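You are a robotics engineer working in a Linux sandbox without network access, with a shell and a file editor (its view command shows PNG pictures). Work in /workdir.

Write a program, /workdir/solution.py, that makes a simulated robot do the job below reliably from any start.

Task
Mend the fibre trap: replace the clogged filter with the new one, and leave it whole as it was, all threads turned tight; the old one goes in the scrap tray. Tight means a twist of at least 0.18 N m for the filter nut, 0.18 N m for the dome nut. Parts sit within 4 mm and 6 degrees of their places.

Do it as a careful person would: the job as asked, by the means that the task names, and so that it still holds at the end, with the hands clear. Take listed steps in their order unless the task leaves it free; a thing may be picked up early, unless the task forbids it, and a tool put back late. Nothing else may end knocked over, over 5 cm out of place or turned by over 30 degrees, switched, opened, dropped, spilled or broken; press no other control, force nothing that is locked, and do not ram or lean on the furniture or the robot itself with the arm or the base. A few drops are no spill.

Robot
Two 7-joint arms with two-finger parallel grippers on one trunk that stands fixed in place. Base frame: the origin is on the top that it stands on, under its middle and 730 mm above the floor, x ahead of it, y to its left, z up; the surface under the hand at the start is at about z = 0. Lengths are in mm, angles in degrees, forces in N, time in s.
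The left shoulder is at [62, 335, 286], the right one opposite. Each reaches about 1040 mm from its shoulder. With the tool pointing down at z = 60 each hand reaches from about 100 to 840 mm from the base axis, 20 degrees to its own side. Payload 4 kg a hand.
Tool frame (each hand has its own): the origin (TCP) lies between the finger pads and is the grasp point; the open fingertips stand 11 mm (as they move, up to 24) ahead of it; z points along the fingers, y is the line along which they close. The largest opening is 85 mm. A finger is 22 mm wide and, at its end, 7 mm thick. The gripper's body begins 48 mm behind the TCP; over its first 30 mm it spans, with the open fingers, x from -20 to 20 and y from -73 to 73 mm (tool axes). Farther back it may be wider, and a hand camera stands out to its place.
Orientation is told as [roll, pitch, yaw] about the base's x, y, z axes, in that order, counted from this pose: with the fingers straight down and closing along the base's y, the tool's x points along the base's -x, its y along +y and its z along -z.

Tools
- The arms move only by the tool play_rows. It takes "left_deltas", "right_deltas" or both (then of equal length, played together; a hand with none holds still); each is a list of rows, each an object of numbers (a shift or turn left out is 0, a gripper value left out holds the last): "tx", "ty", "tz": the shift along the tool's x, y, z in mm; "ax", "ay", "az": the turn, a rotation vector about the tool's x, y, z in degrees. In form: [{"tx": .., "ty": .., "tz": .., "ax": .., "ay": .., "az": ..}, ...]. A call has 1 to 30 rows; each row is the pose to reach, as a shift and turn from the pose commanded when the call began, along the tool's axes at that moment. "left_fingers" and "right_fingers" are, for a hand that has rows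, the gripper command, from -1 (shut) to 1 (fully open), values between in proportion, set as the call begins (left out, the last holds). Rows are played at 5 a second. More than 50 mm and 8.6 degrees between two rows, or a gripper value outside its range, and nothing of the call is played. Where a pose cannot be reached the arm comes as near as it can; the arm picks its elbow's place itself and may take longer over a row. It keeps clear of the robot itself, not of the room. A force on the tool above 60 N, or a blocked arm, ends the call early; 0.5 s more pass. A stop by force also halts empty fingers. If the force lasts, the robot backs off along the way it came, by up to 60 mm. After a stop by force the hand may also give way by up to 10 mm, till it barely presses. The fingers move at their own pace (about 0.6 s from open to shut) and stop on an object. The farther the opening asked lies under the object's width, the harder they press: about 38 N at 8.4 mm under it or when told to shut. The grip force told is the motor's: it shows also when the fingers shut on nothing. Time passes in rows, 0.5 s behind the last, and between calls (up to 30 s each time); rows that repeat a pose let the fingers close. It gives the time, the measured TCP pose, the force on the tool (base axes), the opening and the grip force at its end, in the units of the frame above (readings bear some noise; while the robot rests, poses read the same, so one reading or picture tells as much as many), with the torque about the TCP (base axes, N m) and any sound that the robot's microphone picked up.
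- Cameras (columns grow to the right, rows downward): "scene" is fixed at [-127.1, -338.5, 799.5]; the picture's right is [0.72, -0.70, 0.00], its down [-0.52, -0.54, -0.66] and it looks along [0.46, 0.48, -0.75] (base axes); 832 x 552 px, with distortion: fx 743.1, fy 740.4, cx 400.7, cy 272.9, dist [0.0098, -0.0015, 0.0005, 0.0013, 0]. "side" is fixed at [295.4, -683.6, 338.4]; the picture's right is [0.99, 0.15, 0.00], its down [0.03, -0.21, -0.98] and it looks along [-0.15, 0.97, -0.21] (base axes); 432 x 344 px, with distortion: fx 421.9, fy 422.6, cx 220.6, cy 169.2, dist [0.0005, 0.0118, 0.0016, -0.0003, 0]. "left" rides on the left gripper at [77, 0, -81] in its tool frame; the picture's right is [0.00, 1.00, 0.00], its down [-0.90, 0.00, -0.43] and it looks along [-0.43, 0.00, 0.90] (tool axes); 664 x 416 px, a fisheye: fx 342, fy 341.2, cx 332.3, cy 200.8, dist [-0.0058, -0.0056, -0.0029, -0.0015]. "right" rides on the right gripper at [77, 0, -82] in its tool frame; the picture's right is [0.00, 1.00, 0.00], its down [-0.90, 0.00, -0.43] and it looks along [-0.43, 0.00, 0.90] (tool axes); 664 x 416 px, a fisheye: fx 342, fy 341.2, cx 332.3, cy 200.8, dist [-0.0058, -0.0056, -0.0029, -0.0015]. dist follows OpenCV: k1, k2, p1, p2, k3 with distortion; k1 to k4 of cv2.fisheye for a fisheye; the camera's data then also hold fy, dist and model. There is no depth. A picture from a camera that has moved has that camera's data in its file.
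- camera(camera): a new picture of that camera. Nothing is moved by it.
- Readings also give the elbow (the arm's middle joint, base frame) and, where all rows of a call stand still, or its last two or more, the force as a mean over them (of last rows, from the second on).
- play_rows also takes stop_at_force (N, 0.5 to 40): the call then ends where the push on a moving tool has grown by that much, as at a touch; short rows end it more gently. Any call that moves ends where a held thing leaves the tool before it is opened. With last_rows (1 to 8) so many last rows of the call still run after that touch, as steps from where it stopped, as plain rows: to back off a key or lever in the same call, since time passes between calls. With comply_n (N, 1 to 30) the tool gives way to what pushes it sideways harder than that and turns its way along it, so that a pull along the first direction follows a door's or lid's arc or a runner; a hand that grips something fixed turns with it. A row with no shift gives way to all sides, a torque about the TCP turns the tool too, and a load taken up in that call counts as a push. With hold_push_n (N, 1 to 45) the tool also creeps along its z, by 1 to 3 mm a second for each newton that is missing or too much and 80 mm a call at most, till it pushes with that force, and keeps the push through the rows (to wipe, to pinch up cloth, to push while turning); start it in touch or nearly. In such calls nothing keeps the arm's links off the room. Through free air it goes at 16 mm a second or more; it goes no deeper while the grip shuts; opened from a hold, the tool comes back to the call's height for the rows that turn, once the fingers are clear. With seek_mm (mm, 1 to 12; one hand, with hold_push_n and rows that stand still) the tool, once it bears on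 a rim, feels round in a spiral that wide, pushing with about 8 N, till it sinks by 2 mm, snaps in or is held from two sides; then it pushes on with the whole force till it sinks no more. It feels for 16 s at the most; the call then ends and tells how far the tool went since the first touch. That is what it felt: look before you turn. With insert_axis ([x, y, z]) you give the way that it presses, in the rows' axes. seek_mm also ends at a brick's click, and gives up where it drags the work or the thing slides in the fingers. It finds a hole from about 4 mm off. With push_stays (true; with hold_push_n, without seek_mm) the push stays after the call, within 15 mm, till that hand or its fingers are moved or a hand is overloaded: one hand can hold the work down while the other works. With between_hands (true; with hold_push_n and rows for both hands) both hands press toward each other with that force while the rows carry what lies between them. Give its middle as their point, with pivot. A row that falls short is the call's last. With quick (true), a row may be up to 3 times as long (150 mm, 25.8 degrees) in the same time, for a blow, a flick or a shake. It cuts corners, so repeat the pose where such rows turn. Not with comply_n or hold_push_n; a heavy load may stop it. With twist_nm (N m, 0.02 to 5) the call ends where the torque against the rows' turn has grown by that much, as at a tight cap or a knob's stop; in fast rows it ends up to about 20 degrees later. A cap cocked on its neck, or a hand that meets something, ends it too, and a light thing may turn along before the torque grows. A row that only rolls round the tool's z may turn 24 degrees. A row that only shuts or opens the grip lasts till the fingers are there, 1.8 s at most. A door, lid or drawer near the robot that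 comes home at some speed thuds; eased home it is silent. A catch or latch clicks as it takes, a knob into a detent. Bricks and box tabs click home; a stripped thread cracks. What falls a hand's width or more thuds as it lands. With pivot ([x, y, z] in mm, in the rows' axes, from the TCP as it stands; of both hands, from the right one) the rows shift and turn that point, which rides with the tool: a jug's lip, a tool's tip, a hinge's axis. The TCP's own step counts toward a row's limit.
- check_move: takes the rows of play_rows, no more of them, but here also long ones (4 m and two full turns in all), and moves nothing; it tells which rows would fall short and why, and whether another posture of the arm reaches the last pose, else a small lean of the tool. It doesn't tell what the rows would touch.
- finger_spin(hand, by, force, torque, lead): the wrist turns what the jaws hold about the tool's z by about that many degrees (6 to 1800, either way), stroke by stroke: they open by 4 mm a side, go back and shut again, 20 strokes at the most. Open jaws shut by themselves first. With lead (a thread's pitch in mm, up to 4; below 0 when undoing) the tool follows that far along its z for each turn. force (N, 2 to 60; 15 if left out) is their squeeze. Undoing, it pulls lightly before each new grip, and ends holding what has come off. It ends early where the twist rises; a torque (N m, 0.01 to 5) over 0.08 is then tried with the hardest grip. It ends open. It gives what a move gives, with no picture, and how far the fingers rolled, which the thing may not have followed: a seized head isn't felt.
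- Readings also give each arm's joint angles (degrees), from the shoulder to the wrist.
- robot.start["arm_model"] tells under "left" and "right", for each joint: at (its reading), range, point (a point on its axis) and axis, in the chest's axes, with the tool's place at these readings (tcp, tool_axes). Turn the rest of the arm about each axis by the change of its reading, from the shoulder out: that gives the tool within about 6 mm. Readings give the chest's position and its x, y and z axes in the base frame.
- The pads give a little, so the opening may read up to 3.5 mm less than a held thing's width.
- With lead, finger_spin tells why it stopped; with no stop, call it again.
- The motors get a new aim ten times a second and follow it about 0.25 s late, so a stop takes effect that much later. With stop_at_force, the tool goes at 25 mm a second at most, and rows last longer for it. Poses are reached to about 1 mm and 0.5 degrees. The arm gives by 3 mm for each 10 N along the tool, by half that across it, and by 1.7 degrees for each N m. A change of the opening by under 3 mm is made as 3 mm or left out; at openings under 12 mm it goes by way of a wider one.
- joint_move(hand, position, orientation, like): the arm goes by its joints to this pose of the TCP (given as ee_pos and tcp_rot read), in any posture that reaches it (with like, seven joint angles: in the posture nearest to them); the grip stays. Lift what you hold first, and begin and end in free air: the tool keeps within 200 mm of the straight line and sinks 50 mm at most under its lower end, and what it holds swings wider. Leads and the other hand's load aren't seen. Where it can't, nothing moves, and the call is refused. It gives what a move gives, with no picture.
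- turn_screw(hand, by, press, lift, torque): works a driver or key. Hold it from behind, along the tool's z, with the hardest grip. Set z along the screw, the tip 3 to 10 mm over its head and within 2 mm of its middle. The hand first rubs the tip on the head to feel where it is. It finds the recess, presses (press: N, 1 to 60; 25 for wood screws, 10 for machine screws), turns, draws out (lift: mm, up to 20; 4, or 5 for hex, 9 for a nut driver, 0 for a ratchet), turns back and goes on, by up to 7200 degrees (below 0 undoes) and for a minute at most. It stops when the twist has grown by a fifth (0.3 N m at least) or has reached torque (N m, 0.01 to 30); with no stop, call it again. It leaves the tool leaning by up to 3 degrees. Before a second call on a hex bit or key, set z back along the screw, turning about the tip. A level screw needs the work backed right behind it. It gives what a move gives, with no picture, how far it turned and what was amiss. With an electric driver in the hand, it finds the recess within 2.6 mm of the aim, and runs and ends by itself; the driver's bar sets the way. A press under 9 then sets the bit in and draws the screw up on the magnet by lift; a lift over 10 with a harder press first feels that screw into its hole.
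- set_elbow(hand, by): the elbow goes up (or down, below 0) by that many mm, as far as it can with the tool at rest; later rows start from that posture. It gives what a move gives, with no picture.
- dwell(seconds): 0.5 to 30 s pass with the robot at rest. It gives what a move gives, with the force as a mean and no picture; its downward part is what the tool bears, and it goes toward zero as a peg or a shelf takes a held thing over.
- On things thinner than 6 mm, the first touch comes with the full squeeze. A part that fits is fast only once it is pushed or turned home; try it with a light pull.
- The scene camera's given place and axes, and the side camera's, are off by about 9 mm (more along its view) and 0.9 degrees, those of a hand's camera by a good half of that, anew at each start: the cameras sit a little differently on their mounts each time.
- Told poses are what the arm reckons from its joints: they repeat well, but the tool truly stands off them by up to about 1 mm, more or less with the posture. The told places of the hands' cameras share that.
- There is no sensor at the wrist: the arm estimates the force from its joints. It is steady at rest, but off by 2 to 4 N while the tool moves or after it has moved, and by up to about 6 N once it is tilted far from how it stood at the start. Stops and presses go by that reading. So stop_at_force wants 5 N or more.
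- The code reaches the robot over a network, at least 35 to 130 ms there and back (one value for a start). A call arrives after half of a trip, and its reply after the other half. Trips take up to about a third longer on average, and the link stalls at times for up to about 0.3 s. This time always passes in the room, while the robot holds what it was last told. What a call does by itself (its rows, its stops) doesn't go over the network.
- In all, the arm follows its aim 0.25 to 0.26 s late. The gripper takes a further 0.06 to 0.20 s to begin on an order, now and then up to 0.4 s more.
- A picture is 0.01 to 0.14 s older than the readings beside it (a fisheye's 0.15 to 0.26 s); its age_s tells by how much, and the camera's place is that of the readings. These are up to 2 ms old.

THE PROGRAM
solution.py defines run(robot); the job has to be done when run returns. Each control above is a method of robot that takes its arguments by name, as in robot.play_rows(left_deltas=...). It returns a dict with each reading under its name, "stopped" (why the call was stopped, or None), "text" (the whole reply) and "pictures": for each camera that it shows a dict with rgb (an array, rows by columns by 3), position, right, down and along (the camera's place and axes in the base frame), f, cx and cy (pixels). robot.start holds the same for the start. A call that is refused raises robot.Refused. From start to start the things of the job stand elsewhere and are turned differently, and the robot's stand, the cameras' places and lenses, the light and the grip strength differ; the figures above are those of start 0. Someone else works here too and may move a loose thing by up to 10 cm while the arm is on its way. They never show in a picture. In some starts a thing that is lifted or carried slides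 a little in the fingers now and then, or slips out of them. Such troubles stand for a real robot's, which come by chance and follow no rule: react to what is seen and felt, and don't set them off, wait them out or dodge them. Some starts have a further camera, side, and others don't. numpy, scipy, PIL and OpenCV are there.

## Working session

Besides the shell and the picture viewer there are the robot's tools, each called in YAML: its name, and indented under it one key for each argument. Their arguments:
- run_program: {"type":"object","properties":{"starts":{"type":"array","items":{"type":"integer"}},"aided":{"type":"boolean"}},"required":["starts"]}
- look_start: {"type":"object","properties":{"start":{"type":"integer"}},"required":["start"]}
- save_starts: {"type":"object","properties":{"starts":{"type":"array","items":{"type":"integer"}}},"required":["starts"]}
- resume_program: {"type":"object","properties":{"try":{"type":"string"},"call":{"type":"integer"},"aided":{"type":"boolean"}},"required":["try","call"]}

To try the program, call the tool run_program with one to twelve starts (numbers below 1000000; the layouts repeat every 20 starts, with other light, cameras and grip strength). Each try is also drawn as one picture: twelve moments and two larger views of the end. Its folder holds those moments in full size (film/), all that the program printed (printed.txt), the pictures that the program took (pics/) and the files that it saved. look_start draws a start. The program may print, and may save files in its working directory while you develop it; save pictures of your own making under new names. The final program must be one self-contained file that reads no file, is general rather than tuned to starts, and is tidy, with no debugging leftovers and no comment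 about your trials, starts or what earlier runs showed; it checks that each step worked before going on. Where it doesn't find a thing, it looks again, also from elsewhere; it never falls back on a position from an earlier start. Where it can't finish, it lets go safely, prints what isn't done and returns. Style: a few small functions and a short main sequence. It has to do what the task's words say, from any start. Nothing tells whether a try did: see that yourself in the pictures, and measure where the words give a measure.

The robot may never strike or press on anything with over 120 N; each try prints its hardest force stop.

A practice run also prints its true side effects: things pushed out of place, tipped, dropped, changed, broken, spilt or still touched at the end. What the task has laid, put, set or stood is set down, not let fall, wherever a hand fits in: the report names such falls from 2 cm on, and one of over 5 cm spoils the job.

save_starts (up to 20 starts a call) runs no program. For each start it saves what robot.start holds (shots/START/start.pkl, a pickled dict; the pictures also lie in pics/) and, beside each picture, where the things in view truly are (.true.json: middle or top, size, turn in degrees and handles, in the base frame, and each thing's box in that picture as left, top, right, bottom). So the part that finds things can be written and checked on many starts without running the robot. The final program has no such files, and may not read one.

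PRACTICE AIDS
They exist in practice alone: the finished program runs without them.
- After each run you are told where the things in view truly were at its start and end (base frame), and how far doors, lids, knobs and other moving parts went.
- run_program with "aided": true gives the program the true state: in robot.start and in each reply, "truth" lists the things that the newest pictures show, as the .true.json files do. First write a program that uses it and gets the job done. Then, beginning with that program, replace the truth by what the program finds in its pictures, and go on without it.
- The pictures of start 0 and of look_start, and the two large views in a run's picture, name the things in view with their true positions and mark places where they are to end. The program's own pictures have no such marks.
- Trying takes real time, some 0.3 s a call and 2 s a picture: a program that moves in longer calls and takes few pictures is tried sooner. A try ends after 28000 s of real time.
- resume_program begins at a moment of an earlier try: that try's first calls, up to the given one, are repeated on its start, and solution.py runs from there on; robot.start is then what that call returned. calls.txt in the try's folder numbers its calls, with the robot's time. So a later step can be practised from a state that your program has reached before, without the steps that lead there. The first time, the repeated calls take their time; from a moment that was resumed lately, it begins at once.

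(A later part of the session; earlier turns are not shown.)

```bash
cd /workdir; cat > dev/arm0.py <<'E'
import math
import numpy as np
import cv2
from scipy.spatial.transform import Rotation

DOWN = np.diag([-1.0, 1.0, -1.0])
SHOULDER = {"left": np.array([62.0, 335.0]), "right": np.array([62.0, -335.0])}

def tool_axes(rpy):
    return Rotation.from_euler("xyz", rpy, degrees=True).as_matrix() @ DOWN

class Arm:
    def __init__(self, robot, side, reply):
        self.robot, self.side = robot, side
        self.read(reply)
        self.aim_pos, self.aim_axes = self.pos.copy(), self.axes.copy()
    def read(self, reply):
        s = self.side
        self.reply = reply
        self.pos = np.array(reply[s+"_ee_pos"], float)
        self.axes = tool_axes(reply[s+"_tcp_rot"])
        self.gap = reply[s+"_finger_gap"]
        self.force = np.array(reply[s+"_force"], float)
        self.twist = reply[s+"_ft_torque"][2]
        self.joints = reply[s+"_joint angles"]
    def wound(self, xy, yaw):
        d = np.asarray(xy[:2]) - SHOULDER[self.side]
        middle = math.degrees(math.atan2(d[1], d[0])) + (180 if self.side == "left" else -180)
        return middle + (yaw - middle + 180) % 360 - 180
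    @property
    def yaw(self):
        return self.wound(self.aim_pos, math.degrees(math.atan2(-self.aim_axes[1, 0], -self.aim_axes[0, 0])))
    def play(self, poses, gap=None, **options):
        rows = []
        for pos, axes in poses:
            shift = self.aim_axes.T @ (pos - self.aim_pos)
            turn = Rotation.from_matrix(self.aim_axes.T @ axes).as_rotvec(degrees=True)
            rows.append(dict(zip(("tx", "ty", "tz", "ax", "ay", "az"), map(float, np.r_[shift, turn]))))
        if gap is not None:
            options[self.side+"_fingers"] = gap/42.5 - 1
        reply = self.robot.play_rows(**{self.side+"_deltas": rows}, **options)
        self.read(reply)
        short = bool(reply["stopped"]) or "out of reach" in reply["text"]
        if short or 'hold_push_n' in options or 'comply_n' in options:
            self.aim_pos, self.aim_axes = self.pos.copy(), self.axes.copy()
        else:
            self.aim_pos, self.aim_axes = poses[-1]
        return not short
    def move(self, pos, yaw=None, step=40.0, gap=None, turn=8.0, **options):
        pos = np.array(pos, float)
        p0, y0 = self.aim_pos, self.yaw
        y1 = y0 if yaw is None else self.wound(pos, yaw)
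        n = max(1, math.ceil(np.linalg.norm(pos-p0)/step - 1e-6), math.ceil(abs(y1-y0)/turn - 1e-6))
        poses = [(p0+(pos-p0)*k/n, tool_axes([0, 0, y0+(y1-y0)*k/n])) for k in range(1, n+1)]
        size = min(30, int(170 / max(1e-6, abs(y1-y0)/n)))
        return all(self.play(poses[i:i+size], gap, **options) for i in range(0, n, size))
    def shift(self, dz=0.0, turn=0.0, **options):
        return self.move(self.aim_pos + [0, 0, dz], self.yaw + turn, **options)
    def grip(self, gap, rows=1):
        self.play([(self.aim_pos, self.aim_axes)]*rows, gap)
        return self.gap
    def settle(self, pos, tol=0.25):
        for _ in range(4):
            error = np.asarray(pos) - self.pos
            if np.linalg.norm(error[:2]) < tol and abs(error[2]) < 2*tol: return
            self.move(self.aim_pos + 0.7*error)
E
cat > dev/spy.py <<'E'

class Spy:
    """Development only: logs each call."""
    def __init__(self, robot):
        self.r = robot; self.start = robot.start; self.Refused = robot.Refused; self.n = 0; self.seen = {}; self.truth = robot.start.get('truth'); self.quiet = False
        self.things(robot.start, False)
    def things(self, rep, show=True):
        if rep.get('truth') is None: return
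        self.truth = rep['truth']
        for t in rep['truth']:
            if 'centre' not in t: continue
            key = (t['name'], tuple(t['centre']), t['yaw'], t['tilt'])
            if key not in self.seen:
                self.seen[key] = 1
                if show and not any(w in t['name'] for w in ('bar', 'strip', 'bag', 'Bag')): print('      truth', t['name'], t['centre'], 'yaw', t['yaw'], 'tilt', t['tilt'], t['foot_top_z'], t['size'])
    def __getattr__(self, name):
        f = getattr(self.r, name)
        def call(**kw):
            self.n += 1
            try: rep = f(**kw)
            except self.r.Refused as e:
                print('#%d %s REFUSED %s' % (self.n, name, e)); raise
            h = kw.get('hand') or ('left' if 'left_deltas' in kw else 'right')
            if name == 'camera':
                print('#%d camera %s' % (self.n, kw['camera']))
            elif name == 'check_move':
                print('#%d check %s' % (self.n, rep['text'].replace('\n', ' | ')[:400]))
            else:
                rows = kw.get(h+'_deltas')
                o = {k: (round(v, 2) if isinstance(v, float) else v) for k, v in kw.items() if not k.endswith('_deltas') and k != 'hand'}
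                if h+'_fingers' in o: o['gap'] = round((kw[h+'_fingers']+1)*42.5, 1); del o[h+'_fingers']
                d = '' if not rows else '%dx' % len(rows) + str([round(rows[-1].get(k, 0), 1) for k in ('tx', 'ty', 'tz', 'az')])
                print('#%d t%s %s %s%s %s -> %s %s F%s Tz %s gap %s/%s j%s' % (self.n, rep.get('t'), h[0].upper(), '' if rows else name, d, o or '', rep.get(h+'_ee_pos'), rep.get(h+'_tcp_rot'), rep.get(h+'_force'), (rep.get(h+'_ft_torque') or [0]*3)[2], rep.get(h+'_finger_gap'), rep.get(h+'_grasp_force'), [int(rep[h+'_joint angles'][k]) for k in (2, 3, 6)] if h+'_joint angles' in rep else ''))
                for l in rep['text'].split('\n'):
                    if not (l.startswith(('left_', 'right_', 'chest', 't:')) or 'joints allow' in l): print('      |', l)
            self.things(rep)
            return rep
        return call
E
cat > dev/x1.py <<'E'

def unscrew(a, xy, yaw, z, half, first):
    a.move([*xy, z+30], yaw-half, gap=38)
    a.move([*xy, z], step=10)
    for i in range(60):
        a.grip(0)
        a.shift(2*half/360, 2*half, turn_=None) if False else a.move(a.aim_pos+[0,0,2*half/360], a.yaw+2*half, turn=10)
        if i >= first:
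            z0 = a.pos[2]; a.shift(4, step=2)
            if a.pos[2]-z0 > 2.0: print('FREE after', i+1); return
            a.shift(-4)
        a.grip(38)
        a.move(a.aim_pos, a.yaw-2*half, turn=10)

def put(a, xy, z, yaw, gap, high=230):
    a.move([*a.aim_pos[:2], high], step=20)
    a.move([*xy, high], yaw)
    a.robot.camera(camera=a.side)
    a.move([*xy, z+8], step=30)
    a.move([*xy, z-6], step=1, stop_at_force=6)
    a.robot.camera(camera=a.side)
    a.grip(gap)
    a.robot.camera(camera=a.side)
    a.shift(40, step=15)
    a.robot.camera(camera=a.side)
    a.move([*xy, high])
    a.robot.camera(camera=a.side)

def run(robot):
    robot = Spy(robot)
    L, R = Arm(robot, 'left', robot.start), Arm(robot, 'right', robot.start)
    L.move([330, 330, 400], 30)
    R.move([237, 118, 230], -90, gap=38)
    unscrew(R, (237.4, 117.8), -90, 82, 30, 34)
    put(R, (150, 170), 26, -90, 44)
    R.move([330, -200, 400], -30)
    R.move([380, -400, 400], -30)
    L.move([237, -58, 300], 90, gap=38)
    robot.camera(camera='left')
    L.move([237, -58, 120], 90)
    robot.camera(camera='left')
    unscrew(L, (237, -58), 90, 82, 30, 34)
    put(L, (140, -110), 26, 90, 44)
    robot.camera(camera='scene')
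E
cat dev/arm0.py dev/spy.py dev/x1.py > solution.py
```

```text
(no output)
```

run_program:
  starts: [0]
  aided: true

```text
start 0: the program ran to its end; ended at 478 s after 339 calls; force stops 0; side effects: none; picture: runs/008_start0/film.png
truly, at the start (base frame, mm): new filter middle [295.0, -162.0, 34.0], turned 53.0 degrees; foam sleeve middle [237.0, 30.0, 51.0], turned -90.0 degrees; filter lid middle [237.0, 30.0, 92.0], turned -90.0 degrees; trap dome middle [237.0, 30.0, 106.0], turned -90.0 degrees; filter nut middle [237.0, 30.0, 105.0], turned -90.0 degrees; dome nut middle [237.0, 118.0, 63.0], turned -90.0 degrees; dome nut middle [237.0, -58.0, 63.0], turned -90.0 degrees; scrap tray top [336.0, 334.0, 4.0], turned -105.0 degrees; fibre trap leaflet middle [483.0, -1.0, 133.0], turned -90.0 degrees; scrap tray middle [336.0, 334.0, 15.0], turned -105.0 degrees; clamp bar middle [247.0, -327.0, 21.0], turned 0.0 degrees
truly, at the end (base frame, mm): new filter middle [295.0, -162.0, 34.0], turned 53.0 degrees; foam sleeve middle [237.0, 30.0, 51.0], turned -90.0 degrees; filter lid middle [237.0, 30.0, 92.0], turned -90.0 degrees; trap dome middle [237.0, 30.0, 106.0], turned -90.0 degrees; filter nut middle [237.0, 30.0, 105.0], turned -90.0 degrees; dome nut middle [150.0, 170.0, 7.0], turned -67.0 degrees; dome nut middle [138.0, -109.0, 7.0], turned -67.0 degrees; scrap tray top [336.0, 334.0, 4.0], turned -105.0 degrees; clamp bar middle [247.0, -327.0, 21.0], turned 0.0 degrees; clamp bar middle [247.0, -375.0, 21.0], turned 0.0 degrees; strip holder middle [247.0, -393.0, 9.0], turned -90.0 degrees; fibre trap leaflet middle [483.0, -1.0, 133.0], turned -90.0 degrees; heating strip middle [247.0, -420.0,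 19.0], turned 0.0 degrees; insulating bar middle [247.0, -462.0, 25.0], turned 0.0 degrees; strip cover middle [362.0, -635.0, 56.0], turned -90.0 degrees; cover block middle [362.0, -635.0, 25.0], turned -90.0 degrees
[0.4, -0.3, 119.7] F[-2.4, -2.2, -1.9] Tz -0.3 gap 38.4/0.1 j[-13, 107, -15]
#323 t460.6 L 6x[0.0, 0.0, 0.0, 60.0]  -> [234.3, -57.7, 89.8] [0.4, 0.1, 59.7] F[0.3, -1.3, -2.7] Tz 0.08 gap 38.4/0.1 j[-30, 107, 31]
#324 t461.9 L 1x[0.0, 0.0, 0.0, 0.0] {'gap': 0.0} -> [235.5, -58.4, 89.8] [0.3, 0.1, 59.8] F[1.8, -2.7, -2.8] Tz 0.03 gap 24.0/37.8 j[-29, 106, 31]
#325 t463.9 L 6x[0.0, 0.0, -0.2, -60.0]  -> [235.5, -58.2, 90.2] [0.3, 0.0, 120.0] F[3.3, -3.4, -2.7] Tz -0.18 gap 24.0/37.4 j[-13, 107, -15]
      truth dome nut [237.0, -58.0, 69.0] yaw -37.0 tilt 0 [62.0, 76.0] [26.0, 26.0, 14.0]
#326 t464.8 L 2x[0.0, 0.0, -4.0, 0.0]  -> [235.2, -58.0, 93.4] [0.3, 0.0, 120.0] F[3.0, -2.6, -4.2] Tz -0.2 gap 24.0/37.4 j[-13, 107, -15]
      truth dome nut [236.0, -58.0, 73.0] yaw -37.0 tilt 0 [66.0, 80.0] [26.0, 26.0, 14.0]
FREE after 37
#327 t466.9 L 7x[0.0, 0.0, -137.8, 0.0]  -> [234.8, -57.7, 231.7] [0.4, -0.1, 119.8] F[-1.6, 1.5, -1.9] Tz -0.14 gap 24.0/38.2 j[-16, 95, -11]
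      truth dome nut [236.0, -57.0, 211.0] yaw -37.0 tilt 0 [204.0, 218.0] [26.0, 26.0, 14.0]
#328 t468.3 L 4x[-3.5, 110.0, 0.0, 30.0]  -> [137.5, -109.1, 231.7] [0.4, 0.0, 90.1] F[-1.1, -0.5, -0.3] Tz -0.2 gap 24.0/38.1 j[-25, 91, 0]
      truth dome nut [139.0, -109.0, 211.0] yaw -67.0 tilt 0 [204.0, 218.0] [26.0, 26.0, 14.0]
#329 camera left
#330 t470.3 L 7x[0.0, 0.0, 196.0, 0.0]  -> [136.7, -109.0, 35.7] [0.5, 0.0, 90.1] F[-1.1, 1.2, -1.8] Tz -0.08 gap 24.0/37.6 j[-18, 105, -8]
      truth dome nut [138.0, -109.0, 15.0] yaw -67.0 tilt 0 [8.0, 22.0] [26.0, 26.0, 14.0]
#331 t473.4 L 14x[0.0, 0.0, 14.0, 0.0] {'stop_at_force': 6} -> [137.0, -109.5, 27.7] [0.4, 0.0, 90.1] F[-1.1, -0.8, -1.6] Tz -0.18 gap 24.0/37.6 j[-17, 105, -8]
      | stopped in row 12 (left hand): the force on the tool changed by as much as was asked; the commanded pose now lies on the row's line, as far along as the tool got
      truth dome nut [138.0, -109.0, 7.0] yaw -67.0 tilt 0 [0.0, 14.0] [26.0, 26.0, 14.0]
#332 camera left
#333 t474.4 L 1x[0.0, 0.0, 0.0, 0.0] {'gap': 44.0} -> [137.0, -109.5, 27.7] [0.4, 0.0, 90.1] F[-1.2, -0.9, -2.3] Tz -0.18 gap 44.2/0.0 j[-17, 105, -8]
#334 camera left
#335 t475.6 L 3x[0.0, 0.3, -40.0, -0.0]  -> [136.3, -109.1, 67.8] [-0.3, 0.0, 90.1] F[-2.0, -0.8, -1.6] Tz -0.26 gap 44.2/0.0 j[-19, 104, -7]
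#336 camera left
#337 t477.4 L 5x[0.5, -3.0, -162.3, 0.0]  -> [139.5, -109.6, 230.3] [-0.3, 0.0, 90.1] F[-1.2, -0.7, -1.7] Tz -0.3 gap 44.2/0.0 j[-25, 91, 0]
#338 camera left
#339 camera scene
```

```bash
cd /workdir; f=runs/008_start0/printed.txt; head -14 $f; grep -n -B22 -A42 "FREE" $f | cut -c1-190 | head -150
```

```text
#1 t2.1 L 4x[-3.9, 144.4, -27.9, -30.0]  -> [330.7, 328.8, 400.2] [0.2, 0.2, 29.9] F[-0.6, -0.7, -1.0] Tz -0.29 gap 85.1/0.0 j[8, 95, 148]
#2 t5.1 R 12x[131.0, 195.6, 142.2, 90.0] {'gap': 38.0} -> [237.0, 117.8, 229.5] [0.0, -0.1, -90.1] F[1.0, -3.0, -2.0] Tz 0.07 gap 38.1/0.0 j[-7, 85, 18]
#3 t6.5 R 4x[-0.2, 0.4, 118.0, 30.0] {'gap': 38.0} -> [238.1, 117.5, 111.4] [0.3, 0.2, -120.1] F[1.3, -1.9, -1.9] Tz 0.05 gap 38.1/0.1 j[1, 95, -7]
#4 t7.6 R 3x[0.0, 0.0, 30.0, 0.0]  -> [237.8, 118.0, 81.6] [0.3, 0.2, -119.9] F[0.6, -2.1, -2.8] Tz 0.2 gap 37.8/0.2 j[1, 97, -7]
#5 t8.8 R 1x[0.0, 0.0, 0.0, 0.0] {'gap': 0.0} -> [237.4, 118.1, 81.6] [0.2, 0.2, -119.7] F[-0.7, -1.7, -3.5] Tz 0.35 gap 25.0/37.3 j[1, 97, -7]
#6 t11.3 R 6x[0.0, 0.0, -0.2, -60.0]  -> [237.5, 118.1, 81.3] [0.2, -0.2, -59.9] F[-0.1, -1.0, -2.2] Tz 0.16 gap 24.3/37.7 j[-15, 96, 39]
      truth dome nut [237.0, 118.0, 63.0] yaw -35.0 tilt 0 [56.0, 70.0] [26.0, 26.0, 14.0]
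#7 t13.0 R 1x[0.0, 0.0, 0.0, 0.0] {'gap': 38.0} -> [237.3, 117.6, 81.9] [0.2, -0.2, -59.9] F[-0.9, -1.7, -0.4] Tz 0.06 gap 38.1/0.1 j[-15, 96, 39]
#8 t14.8 R 6x[0.0, 0.0, 0.0, 60.0]  -> [237.6, 117.3, 81.7] [-0.2, 0.1, -120.4] F[1.6, -1.0, -2.5] Tz -0.04 gap 38.1/0.1 j[1, 97, -7]
#9 t15.9 R 1x[0.0, 0.0, 0.0, 0.0] {'gap': 0.0} -> [237.2, 117.5, 81.8] [-0.2, 0.1, -119.8] F[0.5, -1.5, -2.0] Tz -0.02 gap 25.6/37.8 j[1, 97, -6]
#10 t17.7 R 6x[0.0, 0.0, -0.2, -60.0]  -> [237.5, 117.5, 81.8] [-0.1, 0.0, -59.9] F[1.4, -3.1, -2.5] Tz 0.13 gap 25.6/37.9 j[-15, 96, 40]
      truth dome nut [237.0, 118.0, 63.0] yaw 25.0 tilt 0 [56.0, 70.0] [26.0, 26.0, 14.0]
#11 t18.6 R 1x[0.0, 0.0, 0.0, 0.0] {'gap': 38.0} -> [237.4, 117.5, 81.8] [-0.1, 0.0, -59.9] F[0.6, -2.4, -3.9] Tz 0.11 gap 38.4/0.0 j[-15, 96, 40]
#12 t20.4 R 6x[0.0, 0.0, 0.0, 60.0]  -> [237.7, 117.8, 82.2] [-0.1, 0.0, -120.2] F[1.3, -1.0, -2.1] Tz 0.07 gap 38.4/0.0 j[1, 97, -6]
181-#139 t200.2 R 1x[0.0, 0.0, 0.0, 0.0] {'gap': 38.0} -> [237.6, 118.0, 88.5] [0.0, -0.2, -59.9] F[1.3, -1.3, -1.7] Tz 0.01 gap 38.1/0.0 j[-15, 96, 40]
182-#140 t201.9 R 6x[0.0, 0.0, 0.0, 60.0]  -> [237.6, 117.0, 88.5] [-0.3, -0.1, -120.2] F[2.6, -2.2, -1.3] Tz 0.05 gap 38.1/0.1 j[0, 96, -7]
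183-#141 t203.1 R 1x[0.0, 0.0, 0.0, 0.0] {'gap': 0.0} -> [237.9, 118.3, 88.8] [0.2, -0.2, -120.1] F[-0.2, -0.6, 0.0] Tz -0.01 gap 25.6/37.5 j[0, 96, -8]
184-#142 t204.9 R 6x[0.0, 0.0, -0.2, -60.0]  -> [237.6, 118.1, 88.9] [-0.1, 0.2, -59.9] F[-0.6, -0.3, -2.3] Tz 0.03 gap 25.6/37.6 j[-15, 96, 40]
185-      truth dome nut [237.0, 118.0, 69.0] yaw -157.0 tilt 0 [62.0, 76.0] [26.0, 26.0, 14.0]
186-#143 t205.8 R 2x[0.0, 0.0, -4.0, 0.0]  -> [237.6, 118.1, 88.9] [-0.1, 0.2, -59.9] F[0.2, 2.0, -10.2] Tz 0.01 gap 25.6/37.6 j[-15, 96, 40]
187-#144 t206.6 R 1x[0.0, 0.0, 4.0, 0.0]  -> [237.6, 118.1, 88.9] [-0.1, 0.2, -59.9] F[-0.6, -0.4, -2.4] Tz 0.02 gap 25.6/37.8 j[-15, 96, 40]
188-#145 t207.7 R 1x[0.0, 0.0, 0.0, 0.0] {'gap': 38.0} -> [238.2, 117.5, 89.0] [0.0, -0.2, -59.9] F[0.1, -2.4, -2.3] Tz 0.01 gap 37.8/0.1 j[-15, 96, 40]
189-#146 t209.6 R 6x[0.0, 0.0, 0.0, 60.0]  -> [237.7, 117.5, 89.0] [-0.1, 0.0, -120.2] F[1.9, -0.4, -2.1] Tz 0.01 gap 37.8/0.1 j[0, 96, -8]
190-#147 t210.8 R 1x[0.0, 0.0, 0.0, 0.0] {'gap': 0.0} -> [237.4, 117.8, 89.0] [-0.1, 0.1, -120.1] F[-0.1, -0.5, -2.0] Tz 0.07 gap 25.6/37.6 j[0, 96, -7]
191-#148 t212.5 R 6x[0.0, 0.0, -0.2, -60.0]  -> [237.7, 117.8, 89.1] [-0.2, -0.1, -59.9] F[1.5, -1.7, -3.3] Tz 0.01 gap 25.6/37.7 j[-15, 96, 40]
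192-      truth dome nut [237.0, 118.0, 69.0] yaw -96.0 tilt 0 [62.0, 76.0] [26.0, 26.0, 14.0]
193-#149 t213.5 R 2x[0.0, 0.0, -4.0, 0.0]  -> [237.6, 117.8, 89.2] [-0.2, -0.1, -59.9] F[2.7, 1.2, -13.0] Tz 0.04 gap 25.6/38.2 j[-15, 96, 40]
194-#150 t214.2 R 1x[0.0, 0.0, 4.0, 0.0]  -> [237.6, 117.8, 89.2] [-0.2, -0.1, -60.0] F[1.9, -1.4, -4.1] Tz 0.04 gap 25.6/37.7 j[-15, 96, 40]
195-#151 t215.2 R 1x[0.0, 0.0, 0.0, 0.0] {'gap': 38.0} -> [237.7, 117.9, 89.2] [-0.2, -0.1, -60.0] F[2.0, -1.3, -4.1] Tz 0.01 gap 38.4/0.2 j[-15, 96, 40]
196-#152 t216.9 R 6x[0.0, 0.0, 0.0, 60.0]  -> [237.1, 117.3, 88.7] [0.2, 0.1, -119.9] F[2.4, -1.9, -1.5] Tz -0.03 gap 38.4/0.0 j[0, 97, -8]
197-#153 t218.1 R 1x[0.0, 0.0, 0.0, 0.0] {'gap': 0.0} -> [237.2, 117.5, 88.6] [0.1, 0.1, -119.9] F[-1.2, -0.8, -2.0] Tz 0.08 gap 24.0/37.8 j[0, 96, -7]
198-      truth dome nut [237.0, 118.0, 69.0] yaw -97.0 tilt 0 [62.0, 76.0] [26.0, 26.0, 14.0]
199-#154 t219.9 R 6x[0.0, 0.0, -0.2, -60.0]  -> [237.9, 117.7, 89.0] [0.1, -0.2, -60.1] F[-1.0, -3.0, -2.2] Tz 0.11 gap 24.0/37.5 j[-15, 96, 40]
200-      truth dome nut [237.0, 118.0, 69.0] yaw -37.0 tilt 0 [62.0, 76.0] [26.0, 26.0, 14.0]
201-#155 t220.8 R 2x[0.0, 0.0, -4.0, 0.0]  -> [237.9, 117.6, 93.5] [0.1, -0.2, -60.2] F[-0.5, -0.8, -3.2] Tz 0.04 gap 24.0/37.7 j[-15, 96, 40]
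202-      truth dome nut [237.0, 118.0, 74.0] yaw -37.0 tilt 0 [67.0, 81.0] [26.0, 26.0, 14.0]
203:FREE after 37
204-#156 t222.8 R 7x[0.0, 0.0, -137.8, 0.0]  -> [237.7, 117.4, 231.3] [0.1, -0.1, -60.2] F[1.1, -1.4, -3.0] Tz 0.0 gap 24.0/38.2 j[-18, 84, 43]
205-      truth dome nut [237.0, 118.0, 212.0] yaw -37.0 tilt 0 [205.0, 219.0] [26.0, 26.0, 14.0]
206-#157 t224.1 R 4x[88.9, -49.6, 0.0, 30.0]  -> [150.3, 169.7, 231.1] [0.3, 0.2, -89.6] F[-0.4, -1.9, -0.6] Tz 0.08 gap 24.0/37.4 j[-12, 79, 5]
207-      truth dome nut [150.0, 170.0, 211.0] yaw -66.0 tilt 0 [204.0, 218.0] [26.0, 26.0, 14.0]
208-#158 camera right
209-#159 t226.2 R 7x[0.0, 0.0, 196.0, 0.0]  -> [150.6, 170.1, 34.8] [0.3, 0.1, -90.0] F[0.3, 0.0, -2.4] Tz -0.01 gap 24.0/38.1 j[-8, 93, 2]
210-      truth dome nut [150.0, 171.0, 15.0] yaw -67.0 tilt 0 [8.0, 22.0] [26.0, 26.0, 14.0]
211-#160 t229.1 R 14x[0.0, 0.0, 14.0, 0.0] {'stop_at_force': 6} -> [150.5, 169.5, 26.7] [0.2, 0.0, -90.1] F[0.7, -1.3, -0.8] Tz 0.11 gap 24.0/38.1 j[-8, 93, 2]
212-      | stopped in row 11 (right hand): the force on the tool changed by as much as was asked; the commanded pose now lies on the row's line, as far along as the tool got
213-      truth dome nut [150.0, 170.0, 7.0] yaw -67.0 tilt 0 [0.0, 14.0] [26.0, 26.0, 14.0]
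214-#161 camera right
215-#162 t230.3 R 1x[0.0, 0.0, 0.0, 0.0] {'gap': 44.0} -> [150.5, 169.5, 26.6] [0.2, 0.0, -90.1] F[0.5, -1.2, -1.0] Tz 0.11 gap 44.2/0.1 j[-8, 93, 2]
216-#163 camera right
217-#164 t231.5 R 3x[0.0, 0.1, -40.0, 0.0]  -> [150.3, 169.8, 67.3] [-0.1, -0.1, -90.1] F[0.0, -1.9, -1.0] Tz 0.03 gap 44.2/0.2 j[-9, 91, 2]
218-#165 camera right
219-#166 t233.2 R 5x[0.5, -0.5, -163.3, 0.0]  -> [150.2, 170.2, 230.3] [-0.1, -0.1, -90.1] F[0.5, -1.6, -2.4] Tz 0.1 gap 44.2/0.1 j[-12, 79, 4]
220-#167 camera right
221-#168 t236.4 R 12x[-369.7, 180.6, -170.0, -60.1]  -> [331.9, -199.7, 399.3] [0.0, 0.3, -30.1] F[1.8, -0.7, -3.1] Tz -0.02 gap 44.2/0.2 j[-1, 91, 124]
222-#169 t238.1 R 6x[-143.3, -148.2, 0.0, 0.0]  -> [382.0, -401.0, 399.5] [0.1, 0.4, -30.1] F[1.2, -1.9, -2.3] Tz 0.0 gap 44.2/0.2 j[18, 87, 163]
223-      truth cover block [362.0, -635.0, 25.0] yaw -90.0 tilt 0 [0.0, 50.0] [140.0, 60.0, 50.0]
224-#170 t241.8 L 11x[274.5, -289.5, 100.0, -60.0] {'gap': 38.0} -> [236.0, -57.8, 301.1] [0.2, -0.2, 89.7] F[-0.8, -0.3, -2.6] Tz -0.24 gap 37.8/0.0 j[-18, 86, 19]
225-#171 camera left
226-#172 t244.2 L 5x[0.0, 0.0, 180.0, 0.0]  -> [234.8, -58.7, 120.7] [0.2, -0.2, 89.6] F[-1.0, 0.0, -2.6] Tz -0.06 gap 37.8/0.0 j[-15, 105, 15]
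227-#173 camera left
228-#174 t245.7 L 4x[0.0, 0.0, 8.0, 30.0] {'gap': 38.0} -> [234.8, -57.8, 112.3] [0.3, 0.3, 59.9] F[-1.6, -0.8, -2.3] Tz -0.13 gap 37.8/0.0 j[-23, 106, 39]
229-#175 t246.8 L 3x[0.0, 0.0, 30.0, 0.0]  -> [234.6, -57.5, 82.5] [0.3, 0.3, 60.0] F[-0.7, -0.6, -3.8] Tz 0.11 gap 37.8/0.0 j[-21, 107, 37]
230-#176 t248.0 L 1x[0.0, 0.0, 0.0, 0.0] {'gap': 0.0} -> [235.7, -58.1, 82.8] [0.2, 0.3, 60.2] F[2.2, -2.3, -3.1] Tz 0.17 gap 25.0/37.8 j[-21, 107, 37]
231-#177 t249.8 L 6x[0.0, 0.0, -0.2, -60.0]  -> [236.4, -59.1, 83.1] [0.0, 0.1, 119.9] F[1.5, -2.7, -0.5] Tz -0.08 gap 24.0/37.5 j[-5, 108, -9]
232-      truth dome nut [237.0, -58.0, 63.0] yaw -36.0 tilt 0 [56.0, 70.0] [26.0, 26.0, 14.0]
233-#178 t251.1 L 1x[0.0, 0.0, 0.0, 0.0] {'gap': 38.0} -> [236.3, -59.1, 83.1] [0.0, 0.1, 120.0] F[-2.0, 0.1, -0.9] Tz -0.05 gap 38.1/0.1 j[-5, 108, -9]
234-#179 t252.9 L 6x[0.0, 0.0, 0.0, 60.0]  -> [234.9, -58.0, 82.7] [0.3, 0.0, 59.7] F[-2.4, -1.6, -1.2] Tz -0.12 gap 38.1/0.0 j[-22, 107, 36]
235-#180 t254.0 L 1x[0.0, 0.0, 0.0, 0.0] {'gap': 0.0} -> [235.4, -58.1, 82.8] [0.3, 0.1, 59.8] F[-0.7, -2.9, -1.3] Tz -0.1 gap 25.6/37.5 j[-22, 107, 36]
236-#181 t255.8 L 6x[0.0, 0.0, -0.2, -60.0]  -> [235.6, -57.9, 82.9] [0.4, 0.1, 119.8] F[2.3, -2.3, -2.3] Tz -0.27 gap 25.6/38.2 j[-6, 108, -9]
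237-      truth dome nut [237.0, -58.0, 63.0] yaw 23.0 tilt 0 [56.0, 70.0] [26.0, 26.0, 14.0]
238-#182 t256.9 L 1x[0.0, 0.0, 0.0, 0.0] {'gap': 38.0} -> [235.0, -57.7, 82.7] [0.3, -0.1, 119.8] F[-0.6, -2.7, -2.9] Tz -0.17 gap 37.8/0.1 j[-6, 108, -10]
239-      truth dome nut [237.0, -58.0, 63.0] yaw 24.0 tilt 0 [56.0, 70.0] [26.0, 26.0, 14.0]
240-#183 t258.7 L 6x[0.0, 0.0, 0.0, 60.0]  -> [235.3, -58.0, 83.0] [0.2, 0.2, 59.8] F[-0.1, -1.3, -1.1] Tz -0.24 gap 37.8/0.1 j[-23, 107, 36]
241-#184 t259.9 L 1x[0.0, 0.0, 0.0, 0.0] {'gap': 0.0} -> [235.2, -58.5, 82.8] [0.1, 0.2, 59.8] F[0.7, -2.7, -1.2] Tz -0.27 gap 25.6/37.7 j[-23, 107, 35]
242-#185 t261.6 L 6x[0.0, 0.0, -0.2, -60.0]  -> [235.7, -58.5, 82.9] [0.0, 0.0, 120.2] F[0.7, -3.6, -1.7] Tz -0.19 gap 25.6/37.9 j[-5, 108, -9]
243-      truth dome nut [237.0, -58.0, 63.0] yaw 84.0 tilt 0 [56.0, 70.0] [26.0, 26.0, 14.0]
244-#186 t262.6 L 1x[0.0, 0.0, 0.0, 0.0] {'gap': 38.0} -> [234.3, -58.3, 82.9] [0.1, -0.5, 119.7] F[-1.6, -1.3, -1.7] Tz -0.2 gap 38.4/0.1 j[-5, 107, -9]
245-#187 t264.5 L 6x[0.0, 0.0, 0.0, 60.0]  -> [234.8, -58.1, 83.4] [0.2, -0.1, 59.6] F[-1.2, -1.0, -1.9] Tz -0.15 gap 38.4/0.1 j[-22, 107, 36]
--
406-      truth dome nut [237.0, -58.0, 69.0] yaw 142.0 tilt 0 [62.0, 76.0] [26.0, 26.0, 14.0]
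407-#310 t443.7 L 1x[0.0, 0.0, 0.0, 0.0] {'gap': 38.0} -> [236.0, -58.5, 89.0] [0.1, -0.1, 119.7] F[-0.4, -1.7, -2.6] Tz -0.17 gap 38.1/0.1 j[-12, 107, -15]
408-#311 t445.4 L 6x[0.0, 0.0, 0.0, 60.0]  -> [234.8, -57.5, 89.6] [0.4, -0.1, 59.6] F[-0.4, -0.3, -2.3] Tz -0.12 gap 38.1/0.1 j[-29, 106, 31]
409-#312 t446.6 L 1x[0.0, 0.0, 0.0, 0.0] {'gap': 0.0} -> [235.5, -58.3, 89.7] [0.2, -0.1, 59.7] F[1.5, -1.4, -2.2] Tz -0.11 gap 25.6/37.7 j[-29, 106, 31]
410-#313 t448.5 L 6x[0.0, 0.0, -0.2, -60.0]  -> [235.8, -58.2, 89.8] [0.3, -0.2, 120.0] F[1.4, -2.3, -1.2] Tz -0.04 gap 25.6/37.8 j[-13, 107, -15]
411-      truth dome nut [237.0, -58.0, 69.0] yaw -158.0 tilt 0 [62.0, 76.0] [26.0, 26.0, 14.0]
412-#314 t449.4 L 2x[0.0, 0.0, -4.0, 0.0]  -> [235.8, -58.1, 89.8] [0.4, -0.1, 120.1] F[2.6, -4.5, -8.0] Tz -0.03 gap 25.6/37.7 j[-13, 107, -15]
413-#315 t450.2 L 1x[0.0, 0.0, 4.0, 0.0]  -> [235.8, -58.1, 89.8] [0.4, -0.1, 120.0] F[1.8, -2.8, -1.9] Tz -0.04 gap 25.6/37.1 j[-13, 107, -15]
414-#316 t451.3 L 1x[0.0, 0.0, 0.0, 0.0] {'gap': 38.0} -> [234.1, -58.0, 89.0] [0.4, -0.1, 120.0] F[-1.2, -1.0, -1.4] Tz 0.05 gap 38.4/0.0 j[-13, 107, -15]
415-#317 t453.2 L 6x[0.0, 0.0, 0.0, 60.0]  -> [234.2, -57.9, 89.4] [0.2, 0.0, 59.8] F[-2.3, -2.8, -1.4] Tz -0.13 gap 38.4/0.0 j[-29, 107, 31]
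416-#318 t454.4 L 1x[0.0, 0.0, 0.0, 0.0] {'gap': 0.0} -> [235.6, -58.3, 89.6] [0.0, 0.0, 59.8] F[0.4, -4.2, -1.7] Tz -0.04 gap 25.6/38.0 j[-29, 107, 31]
417-#319 t456.1 L 6x[0.0, 0.0, -0.2, -60.0]  -> [235.6, -58.2, 89.7] [0.1, 0.0, 120.1] F[0.5, -3.2, -1.4] Tz -0.36 gap 25.6/38.1 j[-13, 107, -15]
418-      truth dome nut [237.0, -58.0, 69.0] yaw -97.0 tilt 0 [62.0, 76.0] [26.0, 26.0, 14.0]
419-#320 t457.1 L 2x[0.0, 0.0, -4.0, 0.0]  -> [235.7, -58.1, 89.7] [0.3, 0.1, 120.2] F[1.6, -5.5, -11.2] Tz -0.36 gap 25.6/37.6 j[-13, 107, -15]
420-#321 t457.9 L 1x[0.0, 0.0, 4.0, 0.0]  -> [235.7, -58.1, 89.7] [0.3, 0.1, 120.2] F[0.0, -2.7, -1.3] Tz -0.35 gap 25.6/37.8 j[-13, 107, -15]
421-#322 t458.8 L 1x[0.0, 0.0, 0.0, 0.0] {'gap': 38.0} -> [234.2, -58.1, 89.9] [0.4, -0.3, 119.7] F[-2.4, -2.2, -1.9] Tz -0.3 gap 38.4/0.1 j[-13, 107, -15]
422-#323 t460.6 L 6x[0.0, 0.0, 0.0, 60.0]  -> [234.3, -57.7, 89.8] [0.4, 0.1, 59.7] F[0.3, -1.3, -2.7] Tz 0.08 gap 38.4/0.1 j[-30, 107, 31]
423-#324 t461.9 L 1x[0.0, 0.0, 0.0, 0.0] {'gap': 0.0} -> [235.5, -58.4, 89.8] [0.3, 0.1, 59.8] F[1.8, -2.7, -2.8] Tz 0.03 gap 24.0/37.8 j[-29, 106, 31]
424-#325 t463.9 L 6x[0.0, 0.0, -0.2, -60.0]  -> [235.5, -58.2, 90.2] [0.3, 0.0, 120.0] F[3.3, -3.4, -2.7] Tz -0.18 gap 24.0/37.4 j[-13, 107, -15]
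425-      truth dome nut [237.0, -58.0, 69.0] yaw -37.0 tilt 0 [62.0, 76.0] [26.0, 26.0, 14.0]
426-#326 t464.8 L 2x[0.0, 0.0, -4.0, 0.0]  -> [235.2, -58.0, 93.4] [0.3, 0.0, 120.0] F[3.0, -2.6, -4.2] Tz -0.2 gap 24.0/37.4 j[-13, 107, -15]
427-      truth dome nut [236.0, -58.0, 73.0] yaw -37.0 tilt 0 [66.0, 80.0] [26.0, 26.0, 14.0]
428:FREE after 37
429-#327 t466.9 L 7x[0.0, 0.0, -137.8, 0.0]  -> [234.8, -57.7, 231.7] [0.4, -0.1, 119.8] F[-1.6, 1.5, -1.9] Tz -0.14 gap 24.0/38.2 j[-16, 95, -11]
430-      truth dome nut [236.0, -57.0, 211.0] yaw -37.0 tilt 0 [204.0, 218.0] [26.0, 26.0, 14.0]
431-#328 t468.3 L 4x[-3.5, 110.0, 0.0, 30.0]  -> [137.5, -109.1, 231.7] [0.4, 0.0, 90.1] F[-1.1, -0.5, -0.3] Tz -0.2 gap 24.0/38.1 j[-25, 91, 0]
432-      truth dome nut [139.0, -109.0, 211.0] yaw -67.0 tilt 0 [204.0, 218.0] [26.0, 26.0, 14.0]
433-#329 camera left
434-#330 t470.3 L 7x[0.0, 0.0, 196.0, 0.0]  -> [136.7, -109.0, 35.7] [0.5, 0.0, 90.1] F[-1.1, 1.2, -1.8] Tz -0.08 gap 24.0/37.6 j[-18, 105, -8]
435-      truth dome nut [138.0, -109.0, 15.0] yaw -67.0 tilt 0 [8.0, 22.0] [26.0, 26.0, 14.0]
436-#331 t473.4 L 14x[0.0, 0.0, 14.0, 0.0] {'stop_at_force': 6} -> [137.0, -109.5, 27.7] [0.4, 0.0, 90.1] F[-1.1, -0.8, -1.6] Tz -0.18 gap 24.0/37.6 j[-17, 105, -8]
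437-      | stopped in row 12 (left hand): the force on the tool changed by as much as was asked; the commanded pose now lies on the row's line, as far along as the tool got
438-      truth dome nut [138.0, -109.0, 7.0] yaw -67.0 tilt 0 [0.0, 14.0] [26.0, 26.0, 14.0]
439-#332 camera left
440-#333 t474.4 L 1x[0.0, 0.0, 0.0, 0.0] {'gap': 44.0} -> [137.0, -109.5, 27.7] [0.4, 0.0, 90.1] F[-1.2, -0.9, -2.3] Tz -0.18 gap 44.2/0.0 j[-17, 105, -8]
441-#334 camera left
442-#335 t475.6 L 3x[0.0, 0.3, -40.0, -0.0]  -> [136.3, -109.1, 67.8] [-0.3, 0.0, 90.1] F[-2.0, -0.8, -1.6] Tz -0.26 gap 44.2/0.0 j[-19, 104, -7]
443-#336 camera left
444-#337 t477.4 L 5x[0.5, -3.0, -162.3, 0.0]  -> [139.5, -109.6, 230.3] [-0.3, 0.0, 90.1] F[-1.2, -0.7, -1.7] Tz -0.3 gap 44.2/0.0 j[-25, 91, 0]
445-#338 camera left
446-#339 camera scene
```

```bash
cd /workdir; python3 - <<'E'
s=open('dev/arm0.py').read()
s=s.replace("""        else:
            self.aim_pos, self.aim_axes = poses[-1]
        return not short""","""        else:
            far = np.linalg.norm(poses[-1][0] - self.aim_pos) > 25
            self.aim_pos, self.aim_axes = poses[-1]
            if far:
                self.aim_pos = self.aim_pos + 0.6*(self.pos - self.aim_pos)
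                lean = Rotation.from_matrix(self.axes @ self.aim_axes.T).as_rotvec()
                self.aim_axes = Rotation.from_rotvec(0.25*lean).as_matrix() @ self.aim_axes
        return not short""")
open('dev/arm0.py','w').write(s)
s=open('dev/spy.py').read()
s=s.replace("key = (t['name'], tuple(t['centre']), t['yaw'], t['tilt'])","key = (t['name'], tuple(t['centre']), t['yaw'] if 'nut' not in t['name'] else 0, t['tilt'])")
open('dev/spy.py','w').write(s)
s=open('dev/x1.py').read()
open('dev/x0.py','w').write(s[:s.index('def run')])
E
cat > dev/x2.py <<'E'

def run(robot):
    r0 = robot.dwell(seconds=0.5)
    robot = Spy(robot)
    L, R = Arm(robot, 'left', r0), Arm(robot, 'right', r0)
    cam = lambda c='left': robot.camera(camera=c)
    R.move([380, -480, 400], -60)
    C = (236, 30)
    L.move([*C, 260], 90, gap=60); cam()
    L.move([*C, 185]); cam()
    L.move([*C, 158], step=10); L.settle([*C, 158]); cam()
    L.grip(0); cam()
    L.shift(6, step=2); L.shift(20, step=5); cam(); L.shift(70, step=15); cam(); cam('scene')
    L.move([120, -215, 254], 180); cam(); cam('scene')
    L.move([120, -215, 118], step=25)
    L.shift(-16, step=1, stop_at_force=6); cam()
    L.grip(60); L.shift(50, step=15); cam(); L.move([120, -215, 260]); cam()
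    L.move([*C, 260], 90, gap=42); cam(); cam('scene'); cam('side')
    L.move([*C, 160], 0); cam()
    L.move([*C, 124], step=10); L.settle([*C, 124]); cam()
    for i in range(12):
        L.grip(0)
        L.move(L.aim_pos+[0,0,240/360], L.yaw+240, turn=10)
        z0 = L.pos[2]; L.shift(4, step=2)
        if L.pos[2]-z0 > 2.0: print('FREE after', i+1); break
        L.shift(-4)
        L.grip(42)
        L.move(L.aim_pos, L.yaw-240, turn=10)
    cam()
E
cat dev/arm0.py dev/spy.py dev/x0.py dev/x2.py > solution.py
```

```text
(no output)
```

resume_program:
  try: "008_start0"
  call: 339
  aided: true

```text
start 0: the program ran to its end; ended at 656 s after 112 calls; force stops 0; side effects: ft knob is still touched; picture: runs/009_start0/film.png
truly, at the start (base frame, mm): new filter middle [295.0, -162.0, 34.0], turned 53.0 degrees; foam sleeve middle [237.0, 30.0, 51.0], turned -90.0 degrees; filter lid middle [237.0, 30.0, 92.0], turned -90.0 degrees; trap dome middle [237.0, 30.0, 106.0], turned -90.0 degrees; filter nut middle [237.0, 30.0, 105.0], turned -90.0 degrees; dome nut middle [237.0, 118.0, 63.0], turned -90.0 degrees; dome nut middle [237.0, -58.0, 63.0], turned -90.0 degrees; scrap tray top [336.0, 334.0, 4.0], turned -105.0 degrees; fibre trap leaflet middle [483.0, -1.0, 133.0], turned -90.0 degrees; scrap tray middle [336.0, 334.0, 15.0], turned -105.0 degrees; clamp bar middle [247.0, -327.0, 21.0], turned 0.0 degrees
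truly, at the end (base frame, mm): new filter middle [295.0, -162.0, 34.0], turned 53.0 degrees; foam sleeve middle [237.0, 30.0, 51.0], turned -90.0 degrees; filter lid middle [237.0, 30.0, 92.0], turned -90.0 degrees; trap dome middle [122.0, -215.0, 56.0], turned 0.0 degrees; filter nut middle [237.0, 31.0, 115.0], turned -83.0 degrees; dome nut middle [150.0, 170.0, 7.0], turned -67.0 degrees; dome nut middle [138.0, -109.0, 7.0], turned -67.0 degrees; scrap tray top [336.0, 334.0, 4.0], turned -105.0 degrees; fibre trap leaflet middle [483.0, -1.0, 133.0], turned -90.0 degrees; scrap tray middle [336.0, 334.0, 15.0], turned -105.0 degrees; clamp bar middle [247.0, -327.0, 21.0], turned 0.0 degrees; strip cover middle [362.0, -635.0, 56.0], turned -90.0 degrees; insulating bar middle [247.0, -462.0, 25.0], turned 0.0 degrees; heating strip middle [247.0, -420.0, 19.0], turned 0.0 degrees; clamp bar middle [247.0, -375.0, 21.0], turned 0.0 degrees; sealer leaflet middle [536.0, -705.0, 133.0], turned -90.0 degrees
0, 0.0]  -> [235.5, 29.9, 129.2] [-0.6, -0.3, -119.6] F[-4.7, -1.5, -1.7] Tz -0.2 gap 27.5/37.9 j[26, 120, -103]
#96 t626.1 L 1x[0.0, 0.0, 0.0, 0.0] {'gap': 42.0} -> [236.7, 30.2, 129.1] [0.0, 0.0, -119.9] F[-2.1, 0.3, -1.7] Tz -0.25 gap 42.9/0.0 j[27, 120, -103]
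#97 t630.1 L 17x[0.0, 0.0, 0.0, 170.0]  -> [235.9, 30.3, 129.1] [-0.2, 0.0, 69.8] F[-2.7, -2.2, -0.5] Tz -0.23 gap 42.2/0.1 j[-16, 119, 40]
#98 t632.0 L 7x[0.0, 0.0, 0.0, 70.0]  -> [236.5, 30.9, 129.7] [-0.3, 0.0, -0.1] F[-1.2, -0.9, -2.0] Tz -0.22 gap 42.9/0.1 j[-35, 119, 99]
#99 t633.2 L 1x[0.0, 0.0, 0.0, 0.0] {'gap': 0.0} -> [236.0, 30.1, 129.6] [-0.3, 0.0, 0.0] F[-0.6, -1.3, -1.4] Tz -0.17 gap 25.9/38.1 j[-35, 119, 99]
#100 t637.1 L 17x[0.0, 0.0, -0.5, -170.0]  -> [235.7, 30.1, 129.9] [-0.2, 0.1, 170.4] F[-3.9, -3.6, -2.2] Tz -0.19 gap 25.9/37.8 j[9, 120, -44]
#101 t639.1 L 7x[0.0, 0.0, -0.2, -70.0]  -> [235.8, 30.0, 130.1] [-0.2, 0.1, -119.5] F[-3.0, -2.1, -0.8] Tz -0.24 gap 25.9/37.9 j[26, 120, -104]
#102 t640.1 L 2x[0.0, 0.0, -4.0, 0.0]  -> [235.6, 30.1, 130.3] [-0.2, 0.0, -119.5] F[-2.1, -4.7, -11.3] Tz -0.26 gap 25.9/37.6 j[26, 120, -104]
      truth filter nut [237.0, 30.0, 111.0] yaw 38.0 tilt 0 [103.0, 118.0] [28.0, 28.0, 14.0]
#103 t640.8 L 1x[0.0, 0.0, 4.0, 0.0]  -> [235.6, 30.1, 130.2] [-0.2, 0.0, -119.5] F[-3.4, -2.5, -1.1] Tz -0.25 gap 25.9/38.1 j[26, 120, -104]
#104 t641.8 L 1x[0.0, 0.0, 0.0, 0.0] {'gap': 42.0} -> [236.0, 30.3, 130.2] [-0.2, 0.0, -120.0] F[-1.8, -1.0, -0.9] Tz -0.25 gap 41.9/0.0 j[26, 120, -104]
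#105 t645.7 L 17x[0.0, 0.0, 0.0, 170.0]  -> [235.5, 30.4, 129.8] [0.1, -0.2, 69.8] F[-1.7, -1.3, -2.6] Tz -0.15 gap 41.9/0.2 j[-17, 119, 40]
#106 t647.7 L 7x[0.0, 0.0, 0.0, 70.0]  -> [236.3, 30.4, 129.8] [-0.3, -0.1, -0.2] F[-2.0, -0.3, -2.7] Tz -0.13 gap 41.9/0.0 j[-35, 119, 99]
#107 t648.9 L 1x[0.0, 0.0, 0.0, 0.0] {'gap': 0.0} -> [236.2, 30.1, 129.8] [-0.3, -0.1, -0.1] F[-2.4, -1.3, -2.2] Tz -0.17 gap 27.5/37.7 j[-35, 119, 99]
#108 t652.8 L 17x[0.0, 0.0, -0.5, -170.0]  -> [235.2, 30.3, 130.1] [-0.2, -0.1, 170.2] F[-4.5, -2.0, 0.6] Tz -0.18 gap 27.5/37.9 j[9, 119, -44]
#109 t654.8 L 7x[0.0, 0.0, -0.2, -70.0]  -> [236.1, 30.0, 130.5] [0.0, 0.0, -119.7] F[-3.0, -2.2, 0.0] Tz -0.25 gap 27.5/37.8 j[26, 120, -104]
#110 t655.7 L 2x[0.0, 0.0, -4.0, 0.0]  -> [235.7, 30.4, 134.5] [0.1, 0.0, -119.9] F[-2.7, -1.5, -2.0] Tz -0.3 gap 27.5/37.8 j[26, 120, -104]
      truth filter nut [237.0, 31.0, 115.0] yaw -83.0 tilt 0 [108.0, 122.0] [28.0, 28.0, 14.0]
FREE after 9
#111 camera left
```

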